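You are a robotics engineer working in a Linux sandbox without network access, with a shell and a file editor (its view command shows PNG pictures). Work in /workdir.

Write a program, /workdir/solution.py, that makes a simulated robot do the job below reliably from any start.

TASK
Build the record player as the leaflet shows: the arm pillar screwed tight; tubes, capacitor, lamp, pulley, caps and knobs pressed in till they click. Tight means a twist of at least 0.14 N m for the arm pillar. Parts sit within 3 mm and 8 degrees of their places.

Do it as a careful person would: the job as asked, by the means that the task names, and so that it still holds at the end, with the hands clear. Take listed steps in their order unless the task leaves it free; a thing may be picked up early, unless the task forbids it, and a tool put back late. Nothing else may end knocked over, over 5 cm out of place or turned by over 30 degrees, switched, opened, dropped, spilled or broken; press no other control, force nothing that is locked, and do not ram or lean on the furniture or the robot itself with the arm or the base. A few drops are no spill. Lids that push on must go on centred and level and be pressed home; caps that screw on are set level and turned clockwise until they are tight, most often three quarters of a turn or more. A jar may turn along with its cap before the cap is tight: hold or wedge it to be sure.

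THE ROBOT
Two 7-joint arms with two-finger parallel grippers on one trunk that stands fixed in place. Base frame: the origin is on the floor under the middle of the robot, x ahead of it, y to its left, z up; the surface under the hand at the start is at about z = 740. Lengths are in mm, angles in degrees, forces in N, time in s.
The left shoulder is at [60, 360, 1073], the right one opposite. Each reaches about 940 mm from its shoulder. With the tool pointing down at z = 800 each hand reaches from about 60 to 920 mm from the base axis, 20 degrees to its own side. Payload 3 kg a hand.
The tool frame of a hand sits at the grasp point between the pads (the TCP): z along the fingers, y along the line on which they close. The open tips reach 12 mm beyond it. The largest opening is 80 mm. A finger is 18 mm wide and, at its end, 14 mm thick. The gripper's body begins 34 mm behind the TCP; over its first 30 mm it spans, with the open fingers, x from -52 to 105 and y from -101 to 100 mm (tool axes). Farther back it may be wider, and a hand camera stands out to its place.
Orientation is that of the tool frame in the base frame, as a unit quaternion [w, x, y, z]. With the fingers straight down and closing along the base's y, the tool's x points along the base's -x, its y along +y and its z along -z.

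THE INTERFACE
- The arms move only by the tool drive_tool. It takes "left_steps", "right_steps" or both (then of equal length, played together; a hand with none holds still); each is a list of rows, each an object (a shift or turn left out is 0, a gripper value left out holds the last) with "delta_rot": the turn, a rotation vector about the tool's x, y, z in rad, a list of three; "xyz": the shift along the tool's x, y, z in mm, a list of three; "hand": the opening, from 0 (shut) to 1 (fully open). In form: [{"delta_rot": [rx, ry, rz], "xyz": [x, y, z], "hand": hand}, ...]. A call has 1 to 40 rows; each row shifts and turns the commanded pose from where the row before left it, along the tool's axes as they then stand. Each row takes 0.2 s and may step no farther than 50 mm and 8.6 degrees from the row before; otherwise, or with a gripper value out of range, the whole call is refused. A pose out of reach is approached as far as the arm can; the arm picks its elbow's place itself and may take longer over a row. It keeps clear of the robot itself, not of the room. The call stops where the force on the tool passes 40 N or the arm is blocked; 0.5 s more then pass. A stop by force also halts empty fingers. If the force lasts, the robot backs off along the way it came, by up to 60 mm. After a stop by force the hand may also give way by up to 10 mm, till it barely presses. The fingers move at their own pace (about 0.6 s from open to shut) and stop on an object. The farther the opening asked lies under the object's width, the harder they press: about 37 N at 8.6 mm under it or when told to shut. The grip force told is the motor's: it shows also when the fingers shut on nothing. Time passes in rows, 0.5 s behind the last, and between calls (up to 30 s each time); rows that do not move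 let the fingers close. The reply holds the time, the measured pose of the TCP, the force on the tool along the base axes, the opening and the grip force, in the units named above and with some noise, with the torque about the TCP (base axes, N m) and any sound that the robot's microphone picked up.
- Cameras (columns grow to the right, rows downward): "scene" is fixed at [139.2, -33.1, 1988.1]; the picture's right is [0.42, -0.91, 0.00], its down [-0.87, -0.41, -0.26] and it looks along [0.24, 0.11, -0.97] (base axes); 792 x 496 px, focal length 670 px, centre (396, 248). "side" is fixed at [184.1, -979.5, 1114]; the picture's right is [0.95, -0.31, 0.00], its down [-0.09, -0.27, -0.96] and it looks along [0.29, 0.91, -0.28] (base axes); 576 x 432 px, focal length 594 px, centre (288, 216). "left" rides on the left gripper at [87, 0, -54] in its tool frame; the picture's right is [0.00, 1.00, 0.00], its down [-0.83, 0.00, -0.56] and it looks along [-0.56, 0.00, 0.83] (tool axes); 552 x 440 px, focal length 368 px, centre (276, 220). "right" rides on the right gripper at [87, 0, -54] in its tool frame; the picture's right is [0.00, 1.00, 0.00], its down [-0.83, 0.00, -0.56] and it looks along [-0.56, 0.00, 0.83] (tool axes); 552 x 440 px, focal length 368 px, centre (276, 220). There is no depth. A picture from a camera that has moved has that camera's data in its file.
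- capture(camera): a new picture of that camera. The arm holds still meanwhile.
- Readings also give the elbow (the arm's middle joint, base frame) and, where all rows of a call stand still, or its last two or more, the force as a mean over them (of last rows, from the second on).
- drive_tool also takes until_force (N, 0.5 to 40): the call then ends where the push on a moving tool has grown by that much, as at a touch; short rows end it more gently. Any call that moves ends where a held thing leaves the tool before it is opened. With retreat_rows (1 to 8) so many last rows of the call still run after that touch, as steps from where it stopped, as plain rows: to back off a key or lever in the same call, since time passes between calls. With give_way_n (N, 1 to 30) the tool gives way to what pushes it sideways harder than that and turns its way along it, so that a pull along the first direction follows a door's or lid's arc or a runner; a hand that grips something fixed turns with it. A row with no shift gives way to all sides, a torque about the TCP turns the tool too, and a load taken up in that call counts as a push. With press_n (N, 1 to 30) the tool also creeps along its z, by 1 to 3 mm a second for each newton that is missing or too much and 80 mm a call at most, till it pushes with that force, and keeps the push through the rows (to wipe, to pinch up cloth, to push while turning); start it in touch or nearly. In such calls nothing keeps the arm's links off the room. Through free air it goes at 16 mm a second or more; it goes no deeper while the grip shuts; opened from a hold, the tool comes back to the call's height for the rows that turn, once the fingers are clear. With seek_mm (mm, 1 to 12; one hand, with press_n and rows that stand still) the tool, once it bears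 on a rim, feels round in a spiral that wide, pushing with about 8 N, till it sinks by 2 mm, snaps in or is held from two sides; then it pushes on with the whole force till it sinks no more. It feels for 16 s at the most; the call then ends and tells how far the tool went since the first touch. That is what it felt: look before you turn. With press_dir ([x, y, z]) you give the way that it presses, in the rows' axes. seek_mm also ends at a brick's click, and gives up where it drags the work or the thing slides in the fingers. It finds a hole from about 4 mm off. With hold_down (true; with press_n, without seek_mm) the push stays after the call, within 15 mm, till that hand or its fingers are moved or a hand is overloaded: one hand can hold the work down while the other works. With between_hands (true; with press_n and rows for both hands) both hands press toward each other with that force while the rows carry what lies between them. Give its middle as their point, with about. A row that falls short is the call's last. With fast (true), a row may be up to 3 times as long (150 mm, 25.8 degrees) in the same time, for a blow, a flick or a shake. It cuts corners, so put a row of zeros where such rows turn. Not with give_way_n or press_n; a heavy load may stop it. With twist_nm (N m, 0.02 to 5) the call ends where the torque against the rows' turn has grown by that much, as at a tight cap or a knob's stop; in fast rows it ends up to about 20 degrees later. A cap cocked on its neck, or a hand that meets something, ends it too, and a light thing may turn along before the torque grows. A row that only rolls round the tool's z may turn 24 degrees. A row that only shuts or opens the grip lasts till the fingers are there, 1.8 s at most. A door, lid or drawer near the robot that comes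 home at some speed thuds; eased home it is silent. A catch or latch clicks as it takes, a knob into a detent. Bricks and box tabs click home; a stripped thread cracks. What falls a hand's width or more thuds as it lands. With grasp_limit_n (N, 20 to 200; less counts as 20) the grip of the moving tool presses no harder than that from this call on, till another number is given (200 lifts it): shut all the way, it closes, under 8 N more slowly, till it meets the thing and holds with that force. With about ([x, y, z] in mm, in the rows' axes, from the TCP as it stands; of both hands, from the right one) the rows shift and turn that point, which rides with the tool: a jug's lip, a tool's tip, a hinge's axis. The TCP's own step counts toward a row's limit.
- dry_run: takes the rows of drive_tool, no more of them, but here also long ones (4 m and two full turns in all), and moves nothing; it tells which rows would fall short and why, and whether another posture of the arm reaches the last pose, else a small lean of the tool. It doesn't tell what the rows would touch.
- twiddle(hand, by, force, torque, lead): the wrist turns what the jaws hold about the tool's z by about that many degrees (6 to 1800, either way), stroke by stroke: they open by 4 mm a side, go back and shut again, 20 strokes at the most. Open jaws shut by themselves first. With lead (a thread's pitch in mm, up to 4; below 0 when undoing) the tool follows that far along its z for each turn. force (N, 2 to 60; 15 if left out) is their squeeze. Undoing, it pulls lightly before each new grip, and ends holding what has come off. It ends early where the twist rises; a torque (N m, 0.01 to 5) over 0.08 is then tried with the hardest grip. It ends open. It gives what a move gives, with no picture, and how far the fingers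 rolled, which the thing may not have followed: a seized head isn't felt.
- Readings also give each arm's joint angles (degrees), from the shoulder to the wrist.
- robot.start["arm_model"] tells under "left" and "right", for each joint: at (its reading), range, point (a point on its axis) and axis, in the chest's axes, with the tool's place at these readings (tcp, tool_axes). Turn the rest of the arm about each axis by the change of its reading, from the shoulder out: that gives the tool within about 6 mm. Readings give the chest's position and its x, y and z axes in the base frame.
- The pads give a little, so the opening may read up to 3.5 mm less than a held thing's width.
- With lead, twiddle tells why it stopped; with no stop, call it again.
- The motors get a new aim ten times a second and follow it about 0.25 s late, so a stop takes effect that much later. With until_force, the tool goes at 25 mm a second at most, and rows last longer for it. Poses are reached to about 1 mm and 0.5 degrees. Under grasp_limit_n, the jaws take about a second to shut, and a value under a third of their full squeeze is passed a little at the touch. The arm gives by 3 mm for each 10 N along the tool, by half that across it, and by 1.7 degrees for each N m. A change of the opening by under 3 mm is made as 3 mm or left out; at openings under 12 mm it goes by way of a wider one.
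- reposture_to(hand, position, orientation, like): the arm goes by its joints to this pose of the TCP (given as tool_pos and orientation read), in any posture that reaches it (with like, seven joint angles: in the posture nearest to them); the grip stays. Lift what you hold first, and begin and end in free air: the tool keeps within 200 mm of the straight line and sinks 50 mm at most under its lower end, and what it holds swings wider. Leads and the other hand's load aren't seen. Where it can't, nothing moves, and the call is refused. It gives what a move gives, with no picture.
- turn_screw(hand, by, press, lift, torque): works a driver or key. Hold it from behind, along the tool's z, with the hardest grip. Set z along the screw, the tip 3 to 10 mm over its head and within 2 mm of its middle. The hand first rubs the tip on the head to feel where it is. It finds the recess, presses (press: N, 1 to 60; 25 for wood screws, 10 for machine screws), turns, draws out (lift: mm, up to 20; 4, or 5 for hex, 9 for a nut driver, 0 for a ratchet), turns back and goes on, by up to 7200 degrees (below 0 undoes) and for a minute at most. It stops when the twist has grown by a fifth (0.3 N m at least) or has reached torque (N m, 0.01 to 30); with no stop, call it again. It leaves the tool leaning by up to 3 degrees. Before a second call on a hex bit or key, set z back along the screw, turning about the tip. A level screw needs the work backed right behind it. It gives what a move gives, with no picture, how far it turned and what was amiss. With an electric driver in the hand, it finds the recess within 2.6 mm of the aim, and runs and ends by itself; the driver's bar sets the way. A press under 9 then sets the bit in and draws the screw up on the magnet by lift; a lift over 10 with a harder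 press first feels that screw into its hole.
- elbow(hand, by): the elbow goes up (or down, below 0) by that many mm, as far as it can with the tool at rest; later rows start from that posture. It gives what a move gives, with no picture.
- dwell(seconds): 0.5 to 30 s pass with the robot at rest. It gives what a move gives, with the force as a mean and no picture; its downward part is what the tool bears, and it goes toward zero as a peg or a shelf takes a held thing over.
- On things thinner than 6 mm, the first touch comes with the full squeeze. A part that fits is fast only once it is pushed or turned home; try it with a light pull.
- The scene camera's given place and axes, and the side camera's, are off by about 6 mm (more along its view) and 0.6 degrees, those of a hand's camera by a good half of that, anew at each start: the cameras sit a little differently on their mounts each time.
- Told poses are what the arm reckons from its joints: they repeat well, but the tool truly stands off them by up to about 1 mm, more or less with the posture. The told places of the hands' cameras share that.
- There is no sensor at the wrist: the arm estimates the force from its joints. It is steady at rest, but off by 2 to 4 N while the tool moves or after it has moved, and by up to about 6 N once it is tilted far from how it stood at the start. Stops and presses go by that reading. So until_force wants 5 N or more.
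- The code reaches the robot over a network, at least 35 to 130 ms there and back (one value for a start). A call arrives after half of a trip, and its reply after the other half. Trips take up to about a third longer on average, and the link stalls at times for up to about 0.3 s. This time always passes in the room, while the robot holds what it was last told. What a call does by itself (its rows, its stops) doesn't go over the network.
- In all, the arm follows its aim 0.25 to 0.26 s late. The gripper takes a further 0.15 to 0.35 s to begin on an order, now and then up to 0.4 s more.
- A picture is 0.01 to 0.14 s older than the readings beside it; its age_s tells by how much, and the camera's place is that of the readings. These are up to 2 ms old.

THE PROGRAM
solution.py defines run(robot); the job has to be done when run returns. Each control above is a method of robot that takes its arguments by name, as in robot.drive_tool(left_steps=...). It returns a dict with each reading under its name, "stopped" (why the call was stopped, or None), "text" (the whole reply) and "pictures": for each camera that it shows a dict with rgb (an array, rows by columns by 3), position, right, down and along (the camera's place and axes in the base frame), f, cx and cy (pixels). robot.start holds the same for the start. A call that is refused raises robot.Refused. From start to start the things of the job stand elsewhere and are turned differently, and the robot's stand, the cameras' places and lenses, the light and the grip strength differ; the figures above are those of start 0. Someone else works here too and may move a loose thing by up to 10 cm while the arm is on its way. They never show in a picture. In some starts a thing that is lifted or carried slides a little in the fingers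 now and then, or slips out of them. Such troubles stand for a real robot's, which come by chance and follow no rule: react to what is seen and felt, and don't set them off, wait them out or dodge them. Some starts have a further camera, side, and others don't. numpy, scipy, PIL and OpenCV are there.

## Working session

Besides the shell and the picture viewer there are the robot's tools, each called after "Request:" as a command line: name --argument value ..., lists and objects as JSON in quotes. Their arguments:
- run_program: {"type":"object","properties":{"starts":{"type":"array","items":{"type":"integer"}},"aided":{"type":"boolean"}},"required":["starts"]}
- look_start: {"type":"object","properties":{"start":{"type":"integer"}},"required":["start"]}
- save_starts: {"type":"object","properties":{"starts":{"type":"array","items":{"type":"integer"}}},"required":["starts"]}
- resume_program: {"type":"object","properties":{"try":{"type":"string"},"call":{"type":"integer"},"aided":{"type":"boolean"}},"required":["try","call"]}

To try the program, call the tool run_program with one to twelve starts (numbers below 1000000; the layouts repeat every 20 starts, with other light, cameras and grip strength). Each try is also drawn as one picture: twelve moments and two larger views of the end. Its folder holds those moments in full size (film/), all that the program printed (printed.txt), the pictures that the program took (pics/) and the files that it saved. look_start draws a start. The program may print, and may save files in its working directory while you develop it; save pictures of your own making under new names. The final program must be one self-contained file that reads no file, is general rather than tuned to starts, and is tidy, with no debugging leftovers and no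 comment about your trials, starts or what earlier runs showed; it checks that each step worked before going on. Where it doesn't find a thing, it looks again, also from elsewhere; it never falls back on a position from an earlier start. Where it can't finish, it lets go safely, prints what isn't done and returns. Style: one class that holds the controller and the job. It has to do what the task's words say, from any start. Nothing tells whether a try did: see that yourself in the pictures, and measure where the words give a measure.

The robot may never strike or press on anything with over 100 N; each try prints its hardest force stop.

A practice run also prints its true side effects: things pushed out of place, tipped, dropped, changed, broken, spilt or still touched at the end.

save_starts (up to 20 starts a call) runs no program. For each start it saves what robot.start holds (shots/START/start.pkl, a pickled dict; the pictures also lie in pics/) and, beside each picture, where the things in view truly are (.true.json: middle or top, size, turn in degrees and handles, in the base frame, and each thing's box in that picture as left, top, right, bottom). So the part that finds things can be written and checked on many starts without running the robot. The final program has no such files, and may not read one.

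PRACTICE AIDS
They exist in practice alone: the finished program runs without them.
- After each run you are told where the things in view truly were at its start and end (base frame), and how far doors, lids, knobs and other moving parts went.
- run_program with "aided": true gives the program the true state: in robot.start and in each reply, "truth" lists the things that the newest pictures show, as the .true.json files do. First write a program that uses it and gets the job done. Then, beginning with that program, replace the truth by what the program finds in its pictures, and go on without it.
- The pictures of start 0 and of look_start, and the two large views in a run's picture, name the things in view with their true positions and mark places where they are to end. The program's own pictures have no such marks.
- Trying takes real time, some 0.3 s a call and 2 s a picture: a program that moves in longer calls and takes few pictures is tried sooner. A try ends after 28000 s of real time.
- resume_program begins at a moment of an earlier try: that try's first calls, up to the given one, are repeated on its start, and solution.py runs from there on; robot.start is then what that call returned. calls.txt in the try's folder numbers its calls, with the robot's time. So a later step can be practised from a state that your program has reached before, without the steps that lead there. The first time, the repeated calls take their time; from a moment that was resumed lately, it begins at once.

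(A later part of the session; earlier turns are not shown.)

```bash
cd /workdir; ls; wc -l src/*.py; cat /tmp/fa.txt /tmp/fb.txt | tail -80
```

```text
dev
pics
runs
shots
solution.py
src
start0
view
   80 src/00_head.py
  104 src/10_models.py
   54 src/12_robot.py
  197 src/20_vision.py
  236 src/30_find.py
  258 src/40_arms.py
  127 src/45_look.py
  198 src/50_plan.py
  166 src/60_handle.py
   22 src/70_job.py
 1442 total
7 105 s [] 
   tube 0.58([0.64 0.86 0.94 3.  ] e0 next 0.38 rival 0.35 flip 0.00)
   arm pillar 0.57([0.64 0.88 0.88 3.  ] e1 next 0.37 rival 0.32 flip 0.00)
   tube 0.50([0.64 0.83 0.73 2.  ] e0 next 0.38 rival 0.43 flip 0.00)
8 105 s [] 
   speed knob 0.54([0.77 0.9  0.53 2.  ] e-1 next 0.34 rival 0.00 flip 0.00)
   lamp 0.51([0.75 0.78 0.6  2.  ] e0 next 0.32 rival 0.00 flip 0.00)
   tube 0.40([0.6  0.79 0.57 2.  ] e2 next 0.00 rival 0.31 flip 0.00)
10 104 s [] 
   tube 0.56([0.62 0.86 0.95 3.  ] e1 next 0.39 rival 0.39 flip 0.00)
   tube 0.56([0.61 0.87 0.95 4.  ] e1 next 0.39 rival 0.33 flip 0.00)
   arm pillar 0.50([0.55 0.88 0.93 2.  ] e0 next 0.26 rival 0.24 flip 0.00)
   counterweight 0.48([0.63 0.81 0.72 3.  ] e1 next 0.00 rival 0.30 flip 0.00)
11 114 s [] 
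   tube 0.54([0.6  0.87 0.93 2.  ] e1 next 0.27 rival 0.42 flip 0.00)
   tube 0.53([0.57 0.9  0.96 1.  ] e1 next 0.27 rival 0.39 flip 0.00)
12 105 s [] 
   arm pillar 0.55([0.61 0.88 0.9  2.  ] e1 next 0.36 rival 0.32 flip 0.00)
13 110 s [] 
   tube 0.52([0.59 0.85 0.92 2.  ] e1 next 0.36 rival 0.37 flip 0.00)
   tube 0.52([0.61 0.83 0.88 3.  ] e1 next 0.36 rival 0.41 flip 0.00)
   bearing 0.49([0.67 0.74 0.74 2.  ] e0 next 0.00 rival 0.31 flip 0.00)
15 113 s [] 
   tube 0.59([0.67 0.84 0.93 2.  ] e0 next 0.00 rival 0.49 flip 0.00)
   arm pillar 0.57([0.66 0.89 0.85 2.  ] e1 next 0.42 rival 0.36 flip 0.00)
16 93 s [] 
   capacitor 0.60([0.68 0.86 0.91 2.  ] e2 next 0.00 rival 0.00 flip 0.00)
   tube 0.49([0.54 0.87 0.97 2.  ] e1 next 0.31 rival 0.26 flip 0.00)
17 108 s [] 
   arm pillar 0.59([0.68 0.85 0.88 2.  ] e1 next 0.41 rival 0.35 flip 0.00)
   tube 0.50([0.6  0.86 0.8  1.  ] e1 next 0.35 rival 0.44 flip 0.00)
18 124 s [] 
   capacitor 0.55([0.65 0.85 0.85 3.  ] e2 next 0.00 rival 0.00 flip 0.00)
   tube 0.54([0.6  0.87 0.93 2.  ] e220 next 0.00 rival 0.40 flip 0.00)
   arm pillar 0.47([0.54 0.88 0.89 3.  ] e1 next 0.32 rival 0.28 flip 0.00)
19 101 s [] 
   tone arm 0.84([0.89 0.93 0.97 2.  ] e0 next 0.00 rival 0.71 flip 0.00)
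   bearing 0.68([0.88 0.73 0.81 2.  ] e1 next 0.00 rival 0.56 flip 0.00)
   arm pillar 0.50([0.57 0.86 0.91 2.  ] e1 next 0.40 rival 0.23 flip 0.00)
3 94 s [] 
   arm pillar 0.49([0.56 0.88 0.87 3.  ] e1 next 0.00 rival 0.28 flip 0.00)
4 95 s [] 
   
```

```bash
cd /workdir; cat src/00_head.py src/10_models.py src/12_robot.py
```

```text
"""Builds the record player of the leaflet with two arms and their hand cameras.

Every thing is modelled by a few rods and boxes. The same models serve to find the things in
pictures (by fitting their edges) and to choose grasps and paths that touch nothing else.
Lengths are in mm; angles are in degrees unless they are joint angles or rotation vectors.
"""
import math
from copy import copy
from functools import cache
from types import SimpleNamespace as Record

import cv2
import numpy as np
from scipy import ndimage
from scipy.optimize import least_squares
from scipy.spatial.transform import Rotation

UP = np.array([0.0, 0.0, 1.0])
TOOL_DOWN = np.diag([-1.0, 1.0, -1.0])

# Colours as they look from above in neutral light.
WHITE = (225, 225, 225)
GREY = (105, 105, 100)
BEIGE = (205, 188, 150)
CREAM = (191, 184, 155)
PAPER = (190, 180, 165)
WINE = (135, 55, 55)
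SOCKET = (62, 46, 44)
STEEL = (150, 152, 148)
GLASS = (106, 110, 106)
BLACK = (42, 42, 41)
COAL = (54, 54, 54)
SLATE = (66, 67, 69)
MAT = (53, 60, 63)
BRASS = (152, 122, 48)
COPPER = (135, 88, 52)
COIL = (138, 103, 52)
BROWN = (98, 71, 56)
RED = (152, 57, 56)
BLUE = (66, 92, 145)
GREEN = (66, 128, 78)


def rod(z0, z1, radius, colour, top_radius=None, hole=0.0, at=(0.0, 0.0)):
    """An upright cylinder or cone, possibly bored."""
    top_radius = radius if top_radius is None else top_radius
    at, widest = np.array(at, float), max(radius, top_radius)
    return Record(round=True, z0=z0, z1=z1, r0=radius, r1=top_radius, hole=hole, at=at,
                  low=np.r_[at - widest, z0], high=np.r_[at + widest, z1], colour=np.log(colour))


def box(xs, ys, zs, colour):
    low, high = np.array([xs, ys, zs], float).T
    return Record(round=False, low=low, high=high, colour=np.log(colour))


def fence(at, inner, wall, height, colour):
    """Four walls round a rectangular seat of the given inner half sizes."""
    (x, y), (a, b) = at, inner
    return [box((x - a - wall, x + a + wall), sorted((y + s * b, y + s * (b + wall))), (0, height), colour)
            for s in (-1, 1)] + \
           [box(sorted((x + s * a, x + s * (a + wall))), (y - b, y + b), (0, height), colour) for s in (-1, 1)]


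def turn(axis, degrees):
    return Rotation.from_euler(axis, degrees, degrees=True).as_matrix()


def spin(vector):
    return Rotation.from_rotvec(vector).as_matrix()


def rotvec(matrix):
    return Rotation.from_matrix(matrix).as_rotvec()


def unit(vector):
    return vector / np.maximum(np.linalg.norm(vector, axis=-1, keepdims=True), 1e-9)


DECK_HALF = (121.0, 166.0)
DECK_HEIGHT = 62.0
PIN = (150, 148, 140)


def pin(at, radius, height, foot=0.0):
    """A steel pin with a tapered tip."""
    return [rod(foot, height - 4, radius, PIN, at=at), rod(height - 4, height, radius, PIN, 0.6 * radius, at=at)]


# The chassis, about the middle of its top: x to its back, y to its left.
DECK = [
    box((-121, 121), (-166, 166), (-0.3, 0), BEIGE), box((-121, 121), (-166, 166), (-DECK_HEIGHT, -0.3), WINE),
    rod(0, 8, 15.3, SOCKET, hole=10, at=(96.5, 140.4)), rod(0, 8, 15.3, SOCKET, hole=10, at=(96.5, 90.3)),
    rod(0, 7, 17.8, SOCKET, hole=12.6, at=(96.5, 36.1)), rod(0, 6, 11.8, SOCKET, hole=6.8, at=(36.2, -60.1)),
    *fence((92.2, -28), (17.9, 21), 2.4, 6.4, PIN), *fence((-50, -122.1), (7.9, 7.9), 3.2, 10, SOCKET),
    *pin((-23.9, 68), 4, 57.5), *pin((-3.05, 28.3), 2.5, 15), rod(0, 3.6, 7, PIN, at=(-23.9, 7.5)),
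    *pin((-23.9, 7.5), 2.9, 20.3, 3.6), *pin((-10, -60.1), 3, 14.5), *pin((-56, -60.1), 3, 14.5),
    *pin((-100.1, -60.1), 3, 14.5), rod(0, 14.3, 3.4, PIN, at=(62.6, -121.9))]

# The leaflet's board, about the middle of its lower edge, with z up along it.
LEAFLET_HALF = 211.0
LEAFLET_LEAN = 31.0
LEAFLET = [box((0, 2), (-LEAFLET_HALF, LEAFLET_HALF), (0, 305), PAPER)]
LEAFLET_STAND = [box((20, 190), (-LEAFLET_HALF, LEAFLET_HALF), (0, 3), PAPER)]


SHAKY = 6.0
RELAY = 5.0


def grip(width, z0, z1, at=(0.0, 0.0), yaws=(0,), cost=0.0):
    """An upright stretch of a part that the pads can hold, and the headings from which they can."""
    return [Record(width=width, z0=z0, z1=z1, at=np.r_[at, 0.0], yaw=yaw, cost=cost) for yaw in yaws]


def kind(shape, keys, grips=None, lies=None, symmetry=0):
    """A kind of part, about the middle of its underside as it is to stand.

    keys: colour, place and radius of its most telling patches. lies: tilt and height of the origin
    if it comes lying on its side. symmetry: how many ways round it looks alike (0: it is round).
    """
    grips = grips or grip(2 * shape[0].r0, shape[0].z0, shape[0].z1)
    return Record(shape=shape, keys=keys, grips=grips, lies=lies, symmetry=symmetry)


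KINDS = {
    "platter": kind([rod(0, 17.2, 87.2, STEEL), rod(17.2, 17.4, 85.5, MAT), rod(17.2, 38, 18.9, STEEL, hole=4.5),
                     *[rod(17.4, 17.5, 30.2 + 9.6 * k, STEEL, hole=27.8 + 9.6 * k) for k in range(6)]],
                    [(STEEL, (0, 0, 34), 18)], grip(37.8, 18, 38)),
    "tone arm": kind([box((-6, 6), (-130, -10), (0, 10.5), CREAM), rod(0, 11, 12, CREAM, hole=3.5),
                      box((-6, 6), (10, 49), (0, 6.5), CREAM), *pin((0, 40), 3, 26, 6.5),
                      box((-10.8, 10.8), (-168, -131), (0, 13.3), CREAM), box((-5, 5), (-163, -139.5), (13.3, 14), BRASS)],
                     [(BRASS, (0, -151, 14), 6)],
                     grip(12, 0, 10.5, (0, -30), (90, 270)) + grip(6, 8, 22, (0, 40), (0, 180), SHAKY), symmetry=1),
    "transformer": kind([box((-19.6, 19.6), (-17, 17), (0, 3.5), STEEL), box((-19.8, 19.8), (-8, 8), (3.5, 40), SLATE),
                         box((-9.8, 9.8), (-16.4, 16.4), (5, 32.5), COIL)], [(SLATE, (0, 0, 30), 14)],
                        grip(39.6, 6, 40, yaws=[90]) + grip(32.8, 8, 30, cost=0.5), symmetry=2),
    "capacitor": kind([rod(0, 3, 10, COAL, 11.7), rod(3, 10, 11.7, COAL), rod(10, 55.3, 15.7, BLUE)],
                      [(BLUE, (0, 0, 33), 17)], grip(31.4, 12, 54), (90, 16.0)),
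    "idler wheel": kind([rod(0, 10, 20.6, BLACK, hole=14), rod(0, 10.2, 14, STEEL, hole=3.4)], [(STEEL, (0, 0, 10), 12)]),
    "tube": kind([rod(0, 10, 9, GREY), rod(10, 26, 15.3, COAL), rod(26, 62, 13.3, GLASS), rod(62, 73, 13.3, GLASS, 6)],
                 [(COAL, (0, 0, 18), 11), (GLASS, (0, 0, 50), 14)], grip(26.6, 26, 62) + grip(30.6, 10, 26), (94, 17.3)),
    "arm pillar": kind([rod(0, 36, 13.2, STEEL), *pin((0, 0), 2.9, 60, 36)], [(STEEL, (0, 0, 18), 13)], lies=(90, 13.2)),
    "spindle cap": kind([rod(0, 14.5, 16.1, RED)], [(RED, (0, 0, 10), 15)]),
    "speed knob": kind([rod(0, 17, 13.4, BROWN)], [(BROWN, (0, 0, 12), 13)]),
    "control knob": kind([rod(0, 17.2, 11.5, CREAM)], [(CREAM, (0, 0, 15), 11)]),
    "bearing": kind([rod(0, 20.7, 11, COPPER, hole=4.6)], [(COPPER, (0, 0, 14), 11)]),
    "pivot cap": kind([rod(0, 15.8, 10.8, BRASS)], [(BRASS, (0, 0, 11), 11)]),
    "pulley": kind([rod(0, 17, 7.9, BRASS)], [(BRASS, (0, 0, 11), 8)]),
    "lamp": kind([rod(0, 2.5, 4.6, STEEL, 6.3), rod(2.5, 6.8, 6.3, STEEL), rod(6.8, 15, 8.8, STEEL),
                  rod(15, 20.3, 7.5, GREEN, 6.8), rod(20.3, 23.5, 6.8, GREEN, 3.7)],
                 [(GREEN, (0, 0, 19), 5)], grip(17.6, 6.8, 15), (90, 9.0)),
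    "arm rest": kind([box((-6.7, 6.7), (-6.7, 6.7), (0, 32), COAL), box((-12.4, 12.4), (-7, 7), (32, 36), COAL),
                      box((7.5, 13), (-7, 7), (36, 44.2), COAL), box((-13, -7.5), (-7, 7), (36, 44.2), COAL)],
                     [(COAL, (0, 0, 28), 11)], grip(14, 12, 36) + grip(26, 33, 44, yaws=[90], cost=0.5), symmetry=2),
    "counterweight": kind([rod(0, 15, 11.8, SLATE, hole=3.4)], [(COAL, (0, 0, 9), 11)]),
}


def step(name, place, entry, yaw=0.0, clicks=False, on="chassis", short=0.0):
    """Where a part ends on the thing that carries it, and the height at which it first meets its pin or socket.

    short: how far above its place the fingers have to let it go, for want of room.
    """
    return Record(name=name, place=np.array(place, float), lead=entry - place[2], yaw=yaw, clicks=clicks, on=on, short=short)


# The leaflet's steps, in their order.
STEPS = [
    step("bearing", (-23.9, 68, 0), 57.5), step("pulley", (-3.05, 28.3, 0), 15, clicks=True),
    step("idler wheel", (-23.9, 7.5, 3.6), 20.3),
    step("platter", (-23.9, 68, 5), 57.5),
    step("spindle cap", (-23.9, 68, 45), 57.5, clicks=True),
    step("capacitor", (96.5, 36.1, 0), 7, clicks=True), step("tube", (96.5, 90.3, 0), 8, clicks=True),
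    step("tube", (96.5, 140.4, 0), 8, clicks=True),
    step("lamp", (36.2, -60.1, 0), 6, clicks=True, short=3.0), step("transformer", (92.2, -28, 0), 6.4, 90),
    step("speed knob", (-10, -60.1, 0), 14.5, clicks=True), step("control knob", (-56, -60.1, 0), 14.5, clicks=True),
    step("control knob", (-100.1, -60.1, 0), 14.5, clicks=True),
    step("arm pillar", (62.6, -121.9, 0), 14.3), step("arm rest", (-50, -122.1, 0), 10, 90),
    step("tone arm", (62.6, -121.9, 36), 60, -90),
    step("counterweight", (0, 40, 6.5), 26, on="tone arm"), step("pivot cap", (62.6, -121.9, 47), 60, clicks=True)]

SURE = 0.4
def mirrored(opening, pieces):
    """Boxes on both fingers; their y counts outward from the pad's face."""
    return [box(xs, sorted(side * (opening / 2 + y) for y in ys), zs, colour) for xs, ys, zs, colour in pieces for side in (-1, 1)]


# A finger as the hand's camera sees it (pad, plate and slanting stem), and the room that it takes.
STEM = [((-9, 9), (8.2, 18), (-11, -6.8), WHITE), ((-9.5, 9.5), (10, 22), (-17, -11), WHITE),
        ((-10.5, 10.5), (12, 26), (-36, -17), WHITE)]
FINGER_SEEN = [((-7.5, 9.1), (-0.4, 9.3), (-6.5, 9.05), BLACK), ((-7, 9), (9.3, 14.4), (-6.8, 9.05), WHITE)] + STEM
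FINGERTIP = [((-9, 9), (0, 14.5), (-6.8, 12), BLACK)]

# The gripper's body, the box on its back, the camera with its stalk, and the wrist.
HAND = [box((-17.5, 17.5), (-103, 103), (-60, -34), STEEL), box((-31, 31), (-103, 103), (-104, -60), STEEL),
        box((-52, -28), (-17, 17), (-82, -46.5), STEEL), box((84, 95), (-14, 14), (-56, -50), BLACK),
        box((74, 100), (-14, 14), (-62, -56), BLACK), box((74, 107), (-14, 14), (-81, -63), BLACK),
        box((30, 76), (-10, 10), (-95, -66), BLACK),
        rod(-175, -104, 46, STEEL), box((-25, 25), (40, 93), (-155, -113), STEEL)]

# Balls round the arm: the joint whose point they hang on, whose axis they lie along, how far, and their radii.
ARM_BALLS = [(6, 6, 90, 52), (6, 6, 125, 52), (4, 5, 0, 62), (4, 5, 55, 58), (4, 5, -55, 58),
             (4, 4, 90, 85), (4, 4, 180, 80), (4, 4, 270, 72), (3, 3, 0, 100)]

NEAT_POSTURE = np.radians([0, 20, 0, 110, 0, 55, 0])

# How high the hand waits above a grasp for its first and second look, and the room beside each pad.
HOVER, NEAR = 85.0, 30.0
GAP = 3.0

# Steps of a row (mm) for going where something might stand, and for meeting what does.
CAUTIOUS, GENTLE = 2.4, 1.0


class Trouble(Exception):
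    """A step didn't go as planned."""


class RecordPlayerBuilder:
    def __init__(self, robot):
        self.robot = robot
        self.arms = [self.read_arm("left", 1), self.read_arm("right", -1)]
        self.absorb(robot.start)
        for arm in self.arms:
            arm.camera = self.read_camera(arm)
            arm.rest = self.postures(arm, np.array([[340.0, 470.0 * arm.sign, 1120.0]]), turn("y", 10)[None] @ TOOL_DOWN)[0][0]
        self.columns = [Record(shape=[rod(-400, 90, 100, STEEL)], p=arm.points[0], R=np.eye(3)) for arm in self.arms]
        self.table = 740.0
        self.deck = self.leaflet = None
        self.surroundings, self.loose, self.built = [], [], []
        self.hand_skin = self.skin(HAND, 6.0)

    def things(self, but=None):
        known = [self.deck, self.leaflet] + self.loose + self.built
        return [thing for thing in known if thing is not None and thing is not but]
```

```bash
cd /workdir; cat src/20_vision.py src/30_find.py
```

```text
    # ------------------------------------------------------------------ models in pictures

    @staticmethod
    def cast_solid(solid, eye, rays):
        """Where rays from the eye first meet a solid: distances (inf for a miss) and normals."""
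        rays = np.where(np.abs(rays) < 1e-9, 1e-9, rays)
        if not solid.round:
            one, other = (solid.low - eye) / rays, (solid.high - eye) / rays
            entry = np.minimum(one, other)
            depth = entry.max(1)
            depth[(depth > np.maximum(one, other).min(1)) | (depth < 0)] = np.inf
            return depth, -np.sign(rays) * np.eye(3)[entry.argmax(1)]
        start, flat = eye[:2] - solid.at, rays[:, :2]
        taper = (solid.r1 - solid.r0) / (solid.z1 - solid.z0)
        height, radius = (solid.z1, solid.r1) if eye[2] > solid.z0 else (solid.z0, solid.r0)
        depth = (height - eye[2]) / rays[:, 2]
        off = np.hypot(*(start + depth[:, None] * flat).T)
        depth[(off > radius) | (off < solid.hole) | (depth < 0)] = np.inf
        normal = np.outer(-np.sign(rays[:, 2]), UP)
        walls = [(solid.r0, taper, 1)] + ([(solid.hole, 0.0, -1)] if solid.hole else [])
        for radius, slope, side in walls:
            level = radius + slope * (eye[2] - solid.z0)
            a = (flat ** 2).sum(1) - (slope * rays[:, 2]) ** 2 + 1e-12
            b = flat @ start - level * slope * rays[:, 2]
            square = b * b - a * (start @ start - level * level)
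            t = (-b - side * np.sqrt(np.maximum(square, 0))) / a
            z = eye[2] + t * rays[:, 2]
            hit = (square > 0) & (t > 0) & (t < depth) & (z >= solid.z0) & (z <= solid.z1)
            depth[hit] = t[hit]
            normal[hit, :2] = side * unit(start + t[hit, None] * flat[hit])
            normal[hit, 2] = -slope
        return depth, unit(normal)

    @staticmethod
    def may_hit(low, high, eye, rays):
        """Which rays pass through the ball round a box."""
        towards = (low + high) / 2 - eye
        return towards @ towards - np.maximum(rays @ towards, 0) ** 2 < (high - low) @ (high - low) / 4 + 1

    def cast(self, view, pixels, things):
        """What pixels should show: depth, log colour and the index of the thing (-1 for the table)."""
        rays = self.rays(view, pixels)
        depth = (self.table - view.p[2]) / np.minimum(rays[:, 2], -1e-6)
        colour = np.tile(np.log(GREY), (len(rays), 1))
        index = np.full(len(rays), -1)
        for number, thing in enumerate(things):
            eye, local = (view.p - thing.p) @ thing.R, rays @ thing.R
            reached = np.flatnonzero(self.may_hit(*self.bounds(thing.shape), eye, local))
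            for solid in thing.shape if len(reached) else ():
                near = reached[self.may_hit(solid.low, solid.high, eye, local[reached])]
                if len(near):
                    found, normal = self.cast_solid(solid, eye, local[near])
                    first = found < depth[near]
                    near = near[first]
                    shade = np.log(0.6 + 0.4 * np.maximum(normal[first] @ thing.R[2], -0.3))
                    depth[near], index[near] = found[first], number
                    colour[near] = solid.colour + shade[:, None]
        return depth, colour, index

    @staticmethod
    def bounds(shape):
        return np.min([solid.low for solid in shape], 0), np.max([solid.high for solid in shape], 0)

    @staticmethod
    def rays(view, pixels):
        return unit(np.c_[(pixels - view.centre) / view.f, np.ones(len(pixels))] @ view.R.T)

    @staticmethod
    def project(view, points):
        local = (points - view.p) @ view.R
        return view.centre + view.f * local[..., :2] / np.maximum(local[..., 2:], 1.0)

    @staticmethod
    def in_frame(view, pixels, border=0):
        size = np.array(view.log.shape[1::-1]) - 1
        return ((pixels >= border) & (pixels <= size - border)).all(-1)

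    @staticmethod
    def sample(image, pixels):
        grid = np.asarray(pixels, np.float32)
        return cv2.remap(image, grid.reshape(len(grid), -1, 2), None, cv2.INTER_LINEAR,
                         borderMode=cv2.BORDER_REPLICATE).reshape(grid.shape[:-1] + image.shape[2:])

    @staticmethod
    def outline(shape, eye, step):
        """Points and tangents along a shape's edges and along its contours as seen from the eye."""
        points, tangents, lines = [], [], []
        for s in shape:
            if not s.round:
                for axis in range(3):
                    for corner in np.ndindex(2, 2):
                        start = np.where(np.insert(corner, axis, 0), s.high, s.low)
                        lines.append((start, np.where(np.arange(3) == axis, s.high, start)))
                continue
            for z, r in ((s.z0, s.r0), (s.z1, s.r1), (s.z0, s.hole), (s.z1, s.hole)):
                if r:
                    angle = np.linspace(0, 2 * np.pi, max(8, int(2 * np.pi * r / step)), endpoint=False)
                    cos, sin = np.cos(angle), np.sin(angle)
                    points.append(np.c_[s.at[0] + r * cos, s.at[1] + r * sin, np.full(len(cos), z)])
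                    tangents.append(np.c_[-sin, cos, 0 * cos])
            away = eye[:2] - s.at
            level = (s.r0 + (s.r1 - s.r0) * (eye[2] - s.z0) / (s.z1 - s.z0)) / (np.hypot(*away) + 1e-9)
            for side in (-1, 1) if abs(level) < 1 else ():
                angle = math.atan2(away[1], away[0]) + side * math.acos(level)
                out = np.array([math.cos(angle), math.sin(angle)])
                lines.append((np.r_[s.at + s.r0 * out, s.z0], np.r_[s.at + s.r1 * out, s.z1]))
        for start, end in lines:
            count = int(np.linalg.norm(end - start) / step + 0.5)
            if count:
                points.append(start + np.outer((np.arange(count) + 0.5) / count, end - start))
                tangents.append(np.tile(unit(end - start), (count, 1)))
        return np.vstack(points), np.vstack(tangents)

    def edges(self, view, thing, others, spacing=3.0):
        """The thing's visible edges: points, pixels, normals and the colour step across each."""
        eye = (view.p - thing.p) @ thing.R
        low, high = self.bounds(thing.shape)
        step = spacing * np.linalg.norm(eye - (low + high) / 2) / view.f
        local, tangents = self.outline(thing.shape, eye, step)
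        points = local @ thing.R.T + thing.p
        pixels = self.project(view, points)
        along = unit(self.project(view, points + 0.1 * tangents @ thing.R.T) - pixels)
        normals = np.c_[-along[:, 1], along[:, 0]]
        keep = np.flatnonzero(self.in_frame(view, pixels, 3))
        probes = pixels[keep] + np.array([0, 0.7, -0.7])[:, None, None] * normals[keep]
        depth, colour, index = self.cast(view, probes.reshape(-1, 2), [thing] + others)
        colour, index = colour.reshape(3, -1, 3), index.reshape(3, -1)
        contrast = colour[1] - colour[2]
        plain = np.linalg.norm(contrast, axis=1) > 0.4
        faint = ~plain & (index[1] != index[2])
        contrast[faint] = 1.0
        seen = depth[:len(keep)] > np.linalg.norm(points[keep] - view.p, axis=1) - 1.0
        seen &= (plain | faint) & (index[1:] == 0).any(0)
        keep = keep[seen]
        return Record(index=keep, points=points[keep], pixels=pixels[keep], normals=normals[keep],
                      contrast=unit(contrast[seen]), faint=faint[seen])

    @staticmethod
    def response(gradient, edges):
        """How strongly colour gradients (edge, trial, colour) agree with the edges' expected steps."""
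        strength = np.einsum("ntc,nc->nt", gradient, edges.contrast)
        return np.where(edges.faint[:, None], 0.7 * np.abs(strength), strength)

    def match(self, view, edges, reach):
        """For each model edge, the offset of the picture's edge along its normal, and its strength."""
        offsets = np.arange(-reach - 0.5, reach + 0.6, 0.5)
        line = edges.pixels[:, None] + offsets[:, None] * edges.normals[:, None]
        half = 0.6 * edges.normals[:, None]
        ahead, behind = self.sample(view.rgb, line + half), self.sample(view.rgb, line - half)
        mean = self.sample(view.smooth, edges.pixels)[:, None]
        strength = self.response((ahead - behind) / mean, edges)
        middle = strength[:, 1:-1]
        peak = (middle >= strength[:, :-2]) & (middle > strength[:, 2:])
        merit = peak * np.sqrt(np.clip(middle, 0, 0.6)) * np.exp(-0.5 * (offsets[1:-1] / reach) ** 2)
        best, rows = merit.argmax(1) + 1, np.arange(len(line))
        before, top, after = (strength[rows, best + k] for k in (-1, 0, 1))
        shift = 0.25 * (before - after) / np.minimum(before - 2 * top + after, -1e-6)
        top = np.minimum(top, np.where(edges.faint, 0.13, 1.0)) * (merit.max(1) > 0)
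        return offsets[best] + np.clip(shift, -0.25, 0.25), top

    def mismatch(self, view, thing, others, reach):
        """The offsets and strengths of a thing's edges, and how they change as it shifts and turns."""
        edges = self.edges(view, thing, others)
        if not len(edges.pixels):
            return np.zeros(0), np.zeros(0), np.zeros((0, 3)), np.zeros((0, 3))
        local = (edges.points - view.p) @ view.R
        slant = (edges.normals * local[:, :2]).sum(1) / local[:, 2]
        push = np.c_[edges.normals, -slant] * view.f / local[:, 2:] @ view.R.T
        return *self.match(view, edges, reach), push, edges.points

    @staticmethod
    def solve(rows, offset, strength, reach, sofar):
        """The step that best removes the offsets, heedless of stray ones, and the share of edges that then fit."""
        trust, step = np.clip((strength - 0.05) / 0.25, 0, 1), np.zeros(len(sofar))
        for width in reach * np.array([1, 0.6, 0.4, 0.3, 0.3]):
            weight = trust / (1 + ((offset - rows @ step) / width) ** 2) ** 2
            step = np.linalg.solve(rows.T @ (rows * weight[:, None]) + np.eye(len(step)), rows.T @ (weight * offset) - sofar)
        fits = np.clip(strength / 0.15, 0, 1) * (np.abs(offset - rows @ step) < 1.2)
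        return step, float(fits.sum() / max(len(fits), 1))

    def fit(self, views, thing, others, freedom, reaches=(6, 3, 2, 1.5), axes=np.eye(3), pivot=None):
        """Moves the thing till its edges lie on those of the pictures; gives the share that do.

        freedom: how far it may be expected to shift (mm) and turn (degrees) along each of the axes.
        """
        basis = np.kron(np.eye(2), axes) * np.r_[freedom[:3], np.radians(freedom[3:])]
        pivot = thing.p if pivot is None else pivot
        total, share = np.zeros(6), 0.0
        for reach in reaches:
            found = [self.mismatch(view, thing, others + [view.fingers], reach) for view in views]
            offset, strength, push, points = map(np.concatenate, zip(*found))
            step, share = self.solve(np.c_[push, np.cross(points - pivot, push)] @ basis, offset, strength, reach, total)
            total += step
            shift, rotation = (basis @ step)[:3], spin((basis @ step)[3:])
            thing.p, thing.R, pivot = pivot + shift + rotation @ (thing.p - pivot), rotation @ thing.R, pivot + shift
        return share

    # ------------------------------------------------------------------ finding things

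    def mosaic(self, views, height, hidden):
        """A map of how far a level plane looks lighter and warmer than the table, 4 mm to the cell."""
        grid = np.stack(np.meshgrid(np.arange(150, 1200, 4.0), np.arange(-800, 800, 4.0), [height], indexing="ij"), -1)[:, :, 0]
        total, count = np.zeros(grid.shape[:2]), np.zeros(grid.shape[:2])
        for view in views:
            bare = self.expect(view, hidden)[1] < 0
            light, warm = view.log.mean(2), view.log[..., 0] - view.log[..., 2]
            greyest = bare & (warm < np.percentile(warm[bare], 35)) & (light > np.percentile(light[bare], 15))
            pale = np.clip((light - np.median(light[greyest]) - 0.1) / 0.25, 0, 1)
            pale *= np.clip((warm - np.median(warm[greyest]) - 0.01) / 0.05, 0, 1)
            pixels = self.project(view, grid)
            shown = self.in_frame(view, pixels) & (self.sample(bare.astype(np.float32), pixels) > 0.99)
            total += shown * self.sample(pale.astype(np.float32), pixels)
            count += shown
        return grid, ((total - count / 2) / np.maximum(count, 1)).astype(np.float32)

    def find_patches(self, views, middle, span, light, dark, yaws, hidden):
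        """The turns and places round a middle at which one rectangle looks light and the rest of a larger one dark."""
        grid, pale = self.mosaic(views, middle[2], hidden)
        cells = np.stack(np.meshgrid(*[np.arange(-260, 261, 4.0)] * 2, [0.0], indexing="ij"), -1)[:, :, 0]
        scores = []
        for yaw in yaws:
            local = (cells @ turn("z", yaw))[..., :2]
            inner, outer = (((local >= low) & (local <= high)).all(-1) for low, high in (light, dark))
            kernel = inner / inner.sum() - (outer & ~inner) / (outer & ~inner).sum()
            scores.append(cv2.filter2D(pale, -1, kernel.astype(np.float32), borderType=cv2.BORDER_CONSTANT))
        best, turns = np.max(scores, 0), np.argmax(scores, 0)
        peaks = np.argwhere((best == ndimage.maximum_filter(best, 9)) & (np.abs(grid - middle)[..., :2] < span).all(-1))
        peaks = sorted(map(tuple, peaks), key=lambda cell: -best[cell])[:5]
        return [(yaws[turns[cell]], grid[cell]) for cell in peaks]

    def find_deck(self, views):
        half = np.array(DECK_HALF)
        for yaw, place in self.find_patches(views, [600, 0, self.table + DECK_HEIGHT], (350, 500), (-half, half),
                                            (-half - 20, half + 20), range(-90, 90, 3), []):
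            ways = [Record(name="chassis", shape=DECK, p=place, R=turn("z", yaw + more)) for more in (0, 180)]
            shown = [view for view in views if self.in_frame(view, self.project(view, place), -50)]
            shares = [np.mean([self.fit([view], copy(deck), [], (6, 6, 3, 0.3, 0.3, 2), (14, 10, 6, 3, 2)) for view in shown] or [0])
                      for deck in ways]
            if max(shares) > 0.5:
                deck = ways[int(np.argmax(shares))]
                self.fit(shown, deck, [], (6, 6, 2, 0, 0, 2), (10, 6, 4))
                return deck
        return None

    def find_leaflet(self, views):
        """The leaflet that leans behind the chassis."""
        half, found = LEAFLET_HALF, [(0.3, None)]
        for yaw, place in self.find_patches(views, self.deck.p + [260, 0, -DECK_HEIGHT], (130, 250), ((0, -half), (30, half)),
                                            ((-25, -half - 30), (30, half + 30)), range(-30, 31, 2), [self.deck]):
            for aside in (0, -25, 25):
                R = turn("z", yaw)
                board = Record(name="leaflet", shape=LEAFLET, p=place + aside * R[:, 1], R=R @ turn("y", LEAFLET_LEAN))
                found.append((self.fit(views, board, [self.deck], (6, 15, 0.5, 0, 1, 2), (14, 10, 6, 3, 2), R), board))
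        return max(found, key=lambda item: item[0])[1]

    def expect(self, view, things):
        """The picture that the known things and the fingers should give: log colours and indices."""
        height, width = view.log.shape[:2]
        pixels = np.stack(np.meshgrid(np.arange(1.5, width, 4), np.arange(1.5, height, 4)), -1)
        _, colour, index = self.cast(view, pixels.reshape(-1, 2), things + [view.fingers])
        colour, index = colour.reshape(*pixels.shape[:2], 3), index.reshape(pixels.shape[:2])
        return [cv2.resize(image.astype(np.float32), (width, height), interpolation=cv2.INTER_NEAREST) for image in (colour, index)]

    def balance(self, view, things):
        """Takes the light's strength and tint out of a picture, and marks what the known things don't explain."""
        expected, index = self.expect(view, things)
        flat = cv2.erode((np.abs(cv2.Laplacian(expected[..., 0], -1)) < 1e-3).astype(np.uint8), np.ones((7, 7))) > 0
        bare = flat & ((index < 0) | np.isclose(expected[..., 0], math.log(BEIGE[0]), atol=0.01))
        gain = cv2.GaussianBlur(view.log, (0, 0), 0.8) - expected
        local = np.median(gain[bare], 0) if bare.any() else np.zeros(3)
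        for slack, size in ((0.3, 60), (0.15, 30), (0.1, 20)):
            weight = (bare * self.likeness(gain - local, np.zeros(3), 0.08, slack)).astype(np.float32)[::4, ::4, None] + 1e-4
            small = np.concatenate([(gain - local)[::4, ::4] * (weight - 1e-4), weight], 2).astype(np.float32)
            small = cv2.GaussianBlur(small, (0, 0), size / 4)
            local = local + cv2.resize(small[..., :3] / (small[..., 3:] + 0.01), view.log.shape[1::-1])
        view.plain = (gain - local + expected).astype(np.float32)
        light = view.log.mean(2)
        glints = cv2.GaussianBlur(np.clip(light - cv2.medianBlur(light, 5) - 0.08, 0, 0.2), (0, 0), 3) / 0.012
        view.odd = (bare * np.clip(1 - self.likeness(gain - local, np.zeros(3), 0.1, 0.22) + glints, 0, 1)).astype(np.float32)
        view.slopes = [cv2.Sobel(cv2.GaussianBlur(view.rgb, (0, 0), 0.8), -1, *order, scale=0.25) / view.smooth
                       for order in ((1, 0), (0, 1))]

    @staticmethod
    def likeness(seen, colour, hue_slack=None, light_slack=0.4):
        """How alike log colours are, from 0 to 1."""
        gap = seen - colour
        light = gap.mean(-1)
        if hue_slack is None:
            hue_slack = 0.09 + 0.25 * np.linalg.norm(colour - colour.mean(-1, keepdims=True), axis=-1)
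        return np.exp(-0.5 * (((gap - light[..., None]) ** 2).sum(-1) / hue_slack ** 2 + (light / light_slack) ** 2))

    def seeds(self, view, key, count=4):
        """Pixels at which a part's key patch may lie."""
        colour, _, radius = key
        size = radius * view.f / (view.p[2] - self.table) * max(-view.R[2, 2], 0.7)
        like = (view.odd * self.likeness(view.plain, np.log(colour))).astype(np.float32)
        blob = cv2.GaussianBlur(like, (0, 0), 0.6 * size) - 0.8 * cv2.GaussianBlur(like, (0, 0), 1.5 * size)
        rows, columns = np.nonzero((blob == ndimage.maximum_filter(blob, int(2 * size) | 1)) & (blob > 0.07))
        order = np.argsort(-blob[rows, columns])[:count]
        return np.c_[columns, rows][order].astype(float)

    def guesses(self, view, name, key, pixel, pose, others):
        """The likeliest places of a part in a resting pose (its axes and height) whose key patch lies near a pixel."""
        model, (lying, height) = KINDS[name], pose
        low, high = self.bounds(model.shape)
        step = min(12.0, 400 / np.linalg.norm(np.maximum(high - key[1], key[1] - low)))
        span = 360 if model.symmetry == 1 or abs(lying[2, 2]) < 0.9 else 180 if model.symmetry else 1
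        scale = view.f / (view.p[2] - self.table)
        grain, reach = max(1.5, 0.8 * scale), (key[2] + 3) * scale
        shifts = np.stack(np.meshgrid(*[np.arange(-reach, reach + 0.1, grain)] * 2), -1).reshape(-1, 2)
        shifts = shifts[np.hypot(*shifts.T) < reach]
        others, found = others + [view.fingers], []
        for yaw in np.arange(0, span, step):
            R = turn("z", yaw) @ lying
            patch = R @ key[1]

            def place(at):
                ray = self.rays(view, at[None])[0]
                return view.p + ray * (height + patch[2] - view.p[2]) / min(ray[2], -0.1) - patch

            part = Record(name=name, shape=model.shape, R=R, p=place(pixel))
            edges = self.edges(view, part, others, 4 * max(1.0, scale))
            if len(edges.pixels) > 8:
                spots = edges.pixels[:, None] + shifts
                gradient = sum(self.sample(view.slopes[k], spots) * edges.normals[:, None, k:k + 1] for k in (0, 1))
                score = np.clip(self.response(gradient, edges) / 0.3, -0.3, np.where(edges.faint, 0.5, 1)[:, None]).sum(0)
                best = np.argsort(-score)[:40]
                beside = (edges.pixels + np.array([2.5, -2.5])[:, None, None] * edges.normals).reshape(-1, 2)
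                colours = self.cast(view, beside, [part] + others)[1]
                alike = self.likeness(self.sample(view.plain, beside[:, None] + shifts[best]), colours[:, None], None, 0.5).mean(0)
                score = score[best] / (len(spots) + 10) * alike
                part.p = place(pixel + shifts[best[score.argmax()]])
                found.append((score.max(), part))
        scores = np.array([score for score, _ in found])
        peaks = np.flatnonzero((scores >= np.roll(scores, 1)) & (scores >= np.roll(scores, -1)) & (scores > 0.15))
        return [found[k][1] for k in peaks[np.argsort(-scores[peaks])][:2]]

    def colour_fit(self, view, part, others):
        """How much of the part is in view, how well its colours agree, and how bare it is round it."""
        low, high = self.bounds(part.shape)
        corners = np.array([np.where(corner, high, low) for corner in np.ndindex(2, 2, 2)])
        pixels = self.project(view, corners @ part.R.T + part.p)
        low, high = pixels.min(0), pixels.max(0)
        grid = np.stack(np.meshgrid(*np.linspace(1.1 * low - 0.1 * high, 1.1 * high - 0.1 * low, 32).T), -1).reshape(-1, 2)
        whole = self.cast(view, grid, [part])[2] == 0
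        _, colour, index = self.cast(view, grid, [part] + others + [view.fingers])
        seen, framed = self.sample(view.plain, grid), self.in_frame(view, grid)
        inside = (index == 0) & framed
        ring = np.diff([ndimage.binary_dilation(whole.reshape(32, 32), iterations=k) for k in (1, 3)], axis=0).ravel()
        ring &= framed & (index != len(others) + 1)
        if not inside.any() or not ring.any():
            return 0.0, 0.0, 0.0
        return (inside.sum() / whole.sum(), self.likeness(seen[inside], colour[inside], None, 0.5).mean(),
                self.likeness(seen[ring], colour[ring] - 0.1, 0.12, 0.35).mean())

    def showing(self, views, part, others, least=0.5):
        """The views in which enough of a part should be seen."""
        size = np.ptp(self.bounds(part.shape))
        views = [view for view in views if self.in_frame(view, self.project(view, part.p), -4 * size)]
        return [view for view in views if self.colour_fit(view, part, others)[0] > least]

    def judge(self, views, part, others, reaches=(4, 3, 2)):
        """Fits a resting part to the pictures that show it, and tells how sure that makes it."""
        views = self.showing(views, part, others)
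        if not views:
            return 0.0
        share = self.fit(views, part, others, (4, 4, 0, 0, 0, 8), reaches)
        _, colours, bare = np.mean([self.colour_fit(view, part, others) for view in views], 0)
        part.terms = share, colours, bare, len(views)  #D
        return share * math.sqrt(colours * bare)

    def polish(self, views, part, others):
        """Tries poses near that of a resting part, and the part turned end for end; gives the surest."""
        middle, aside = KINDS[part.name].keys[0][1], unit(np.cross(UP, part.R[:, 2] + 0.1 * part.R[:, 1]))
        nudges = [(0, 0, 0), (0, 3, 0), (0, -3, 0), (0, 0, 3), (0, 0, -3)]
        if abs(part.R[2, 2]) < 0.9:
            nudges += [(5, 2, 0), (-5, 2, 0), (5, -2, 0), (-5, -2, 0), (180, 0, 0), (180, 0, 4), (180, 0, -4)]
        tries = []
        for yaw, sideways, lengthways in nudges:
            new = copy(part)
            new.R = turn("z", yaw) @ part.R
            new.p = part.p + ((part.R - new.R) @ middle) * [1, 1, 0] + sideways * aside + lengthways * np.cross(aside, UP)
            new.sure = self.judge(views, new, others, (4, 3, 2, 2))
            tries.append(new)
        return max(tries, key=lambda new: new.sure)

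    def candidates(self, views, name, poses, others):
        """Every place at which the pictures may show a part of this kind, the surest first."""
        found = []
        for view in views:
            for key, pixel in [(key, pixel) for key in KINDS[name].keys for pixel in self.seeds(view, key)]:
                for pose in poses:
                    for part in self.guesses(view, name, key, pixel, pose, others):
                        if self.within_reach(part.p) and not any(self.alike(part, old) for old in found):
                            part.sure = self.judge(views, part, others)
                            found.append(part)
        best = []
        for part in sorted(found, key=lambda part: -part.sure):
            if len(best) < 4 and part.sure > SURE / 2 and not self.overlap(part, best):
                best.append(self.polish(views, part, others))
        return sorted(best, key=lambda part: -part.sure)

    @staticmethod
    def alike(one, other):
        """Whether two poses of a part come to nearly the same."""
        symmetry, cosines = KINDS[one.name].symmetry, (one.R * other.R).sum(0)
        around = abs(cosines[0]) if symmetry == 2 else cosines[0] if symmetry else 1.0
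        return np.linalg.norm(one.p - other.p) < 2.5 and min(around, cosines[2]) > 0.99

    def within_reach(self, point):
        return 180 < point[0] < 1050 and abs(point[1]) < 850

    def usual_pose(self, name):
        tilt, height = KINDS[name].lies or (0, 0.0)
        return turn("y", tilt), self.table + height

    def overlap(self, part, others):
        """Whether the part would share its room with one of the others."""
        core = np.array([np.mean(self.bounds([solid]), 0) for solid in part.shape]) @ part.R.T + part.p
        return bool(others) and self.distance(core, others).min() < 2.0

    def find_parts(self, views, names):
        """Looks for the named parts in their usual poses; the large kinds claim their places first."""
        known = self.things()
        for view in views:
            self.balance(view, known)
        for name in [name for name in KINDS if name in names]:
            wanted = names.count(name)
            for part in self.candidates(views, name, [self.usual_pose(name)], known):
                if wanted and part.sure > SURE and not self.overlap(part, self.things()):
                    self.loose.append(part)
                    wanted -= 1
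```

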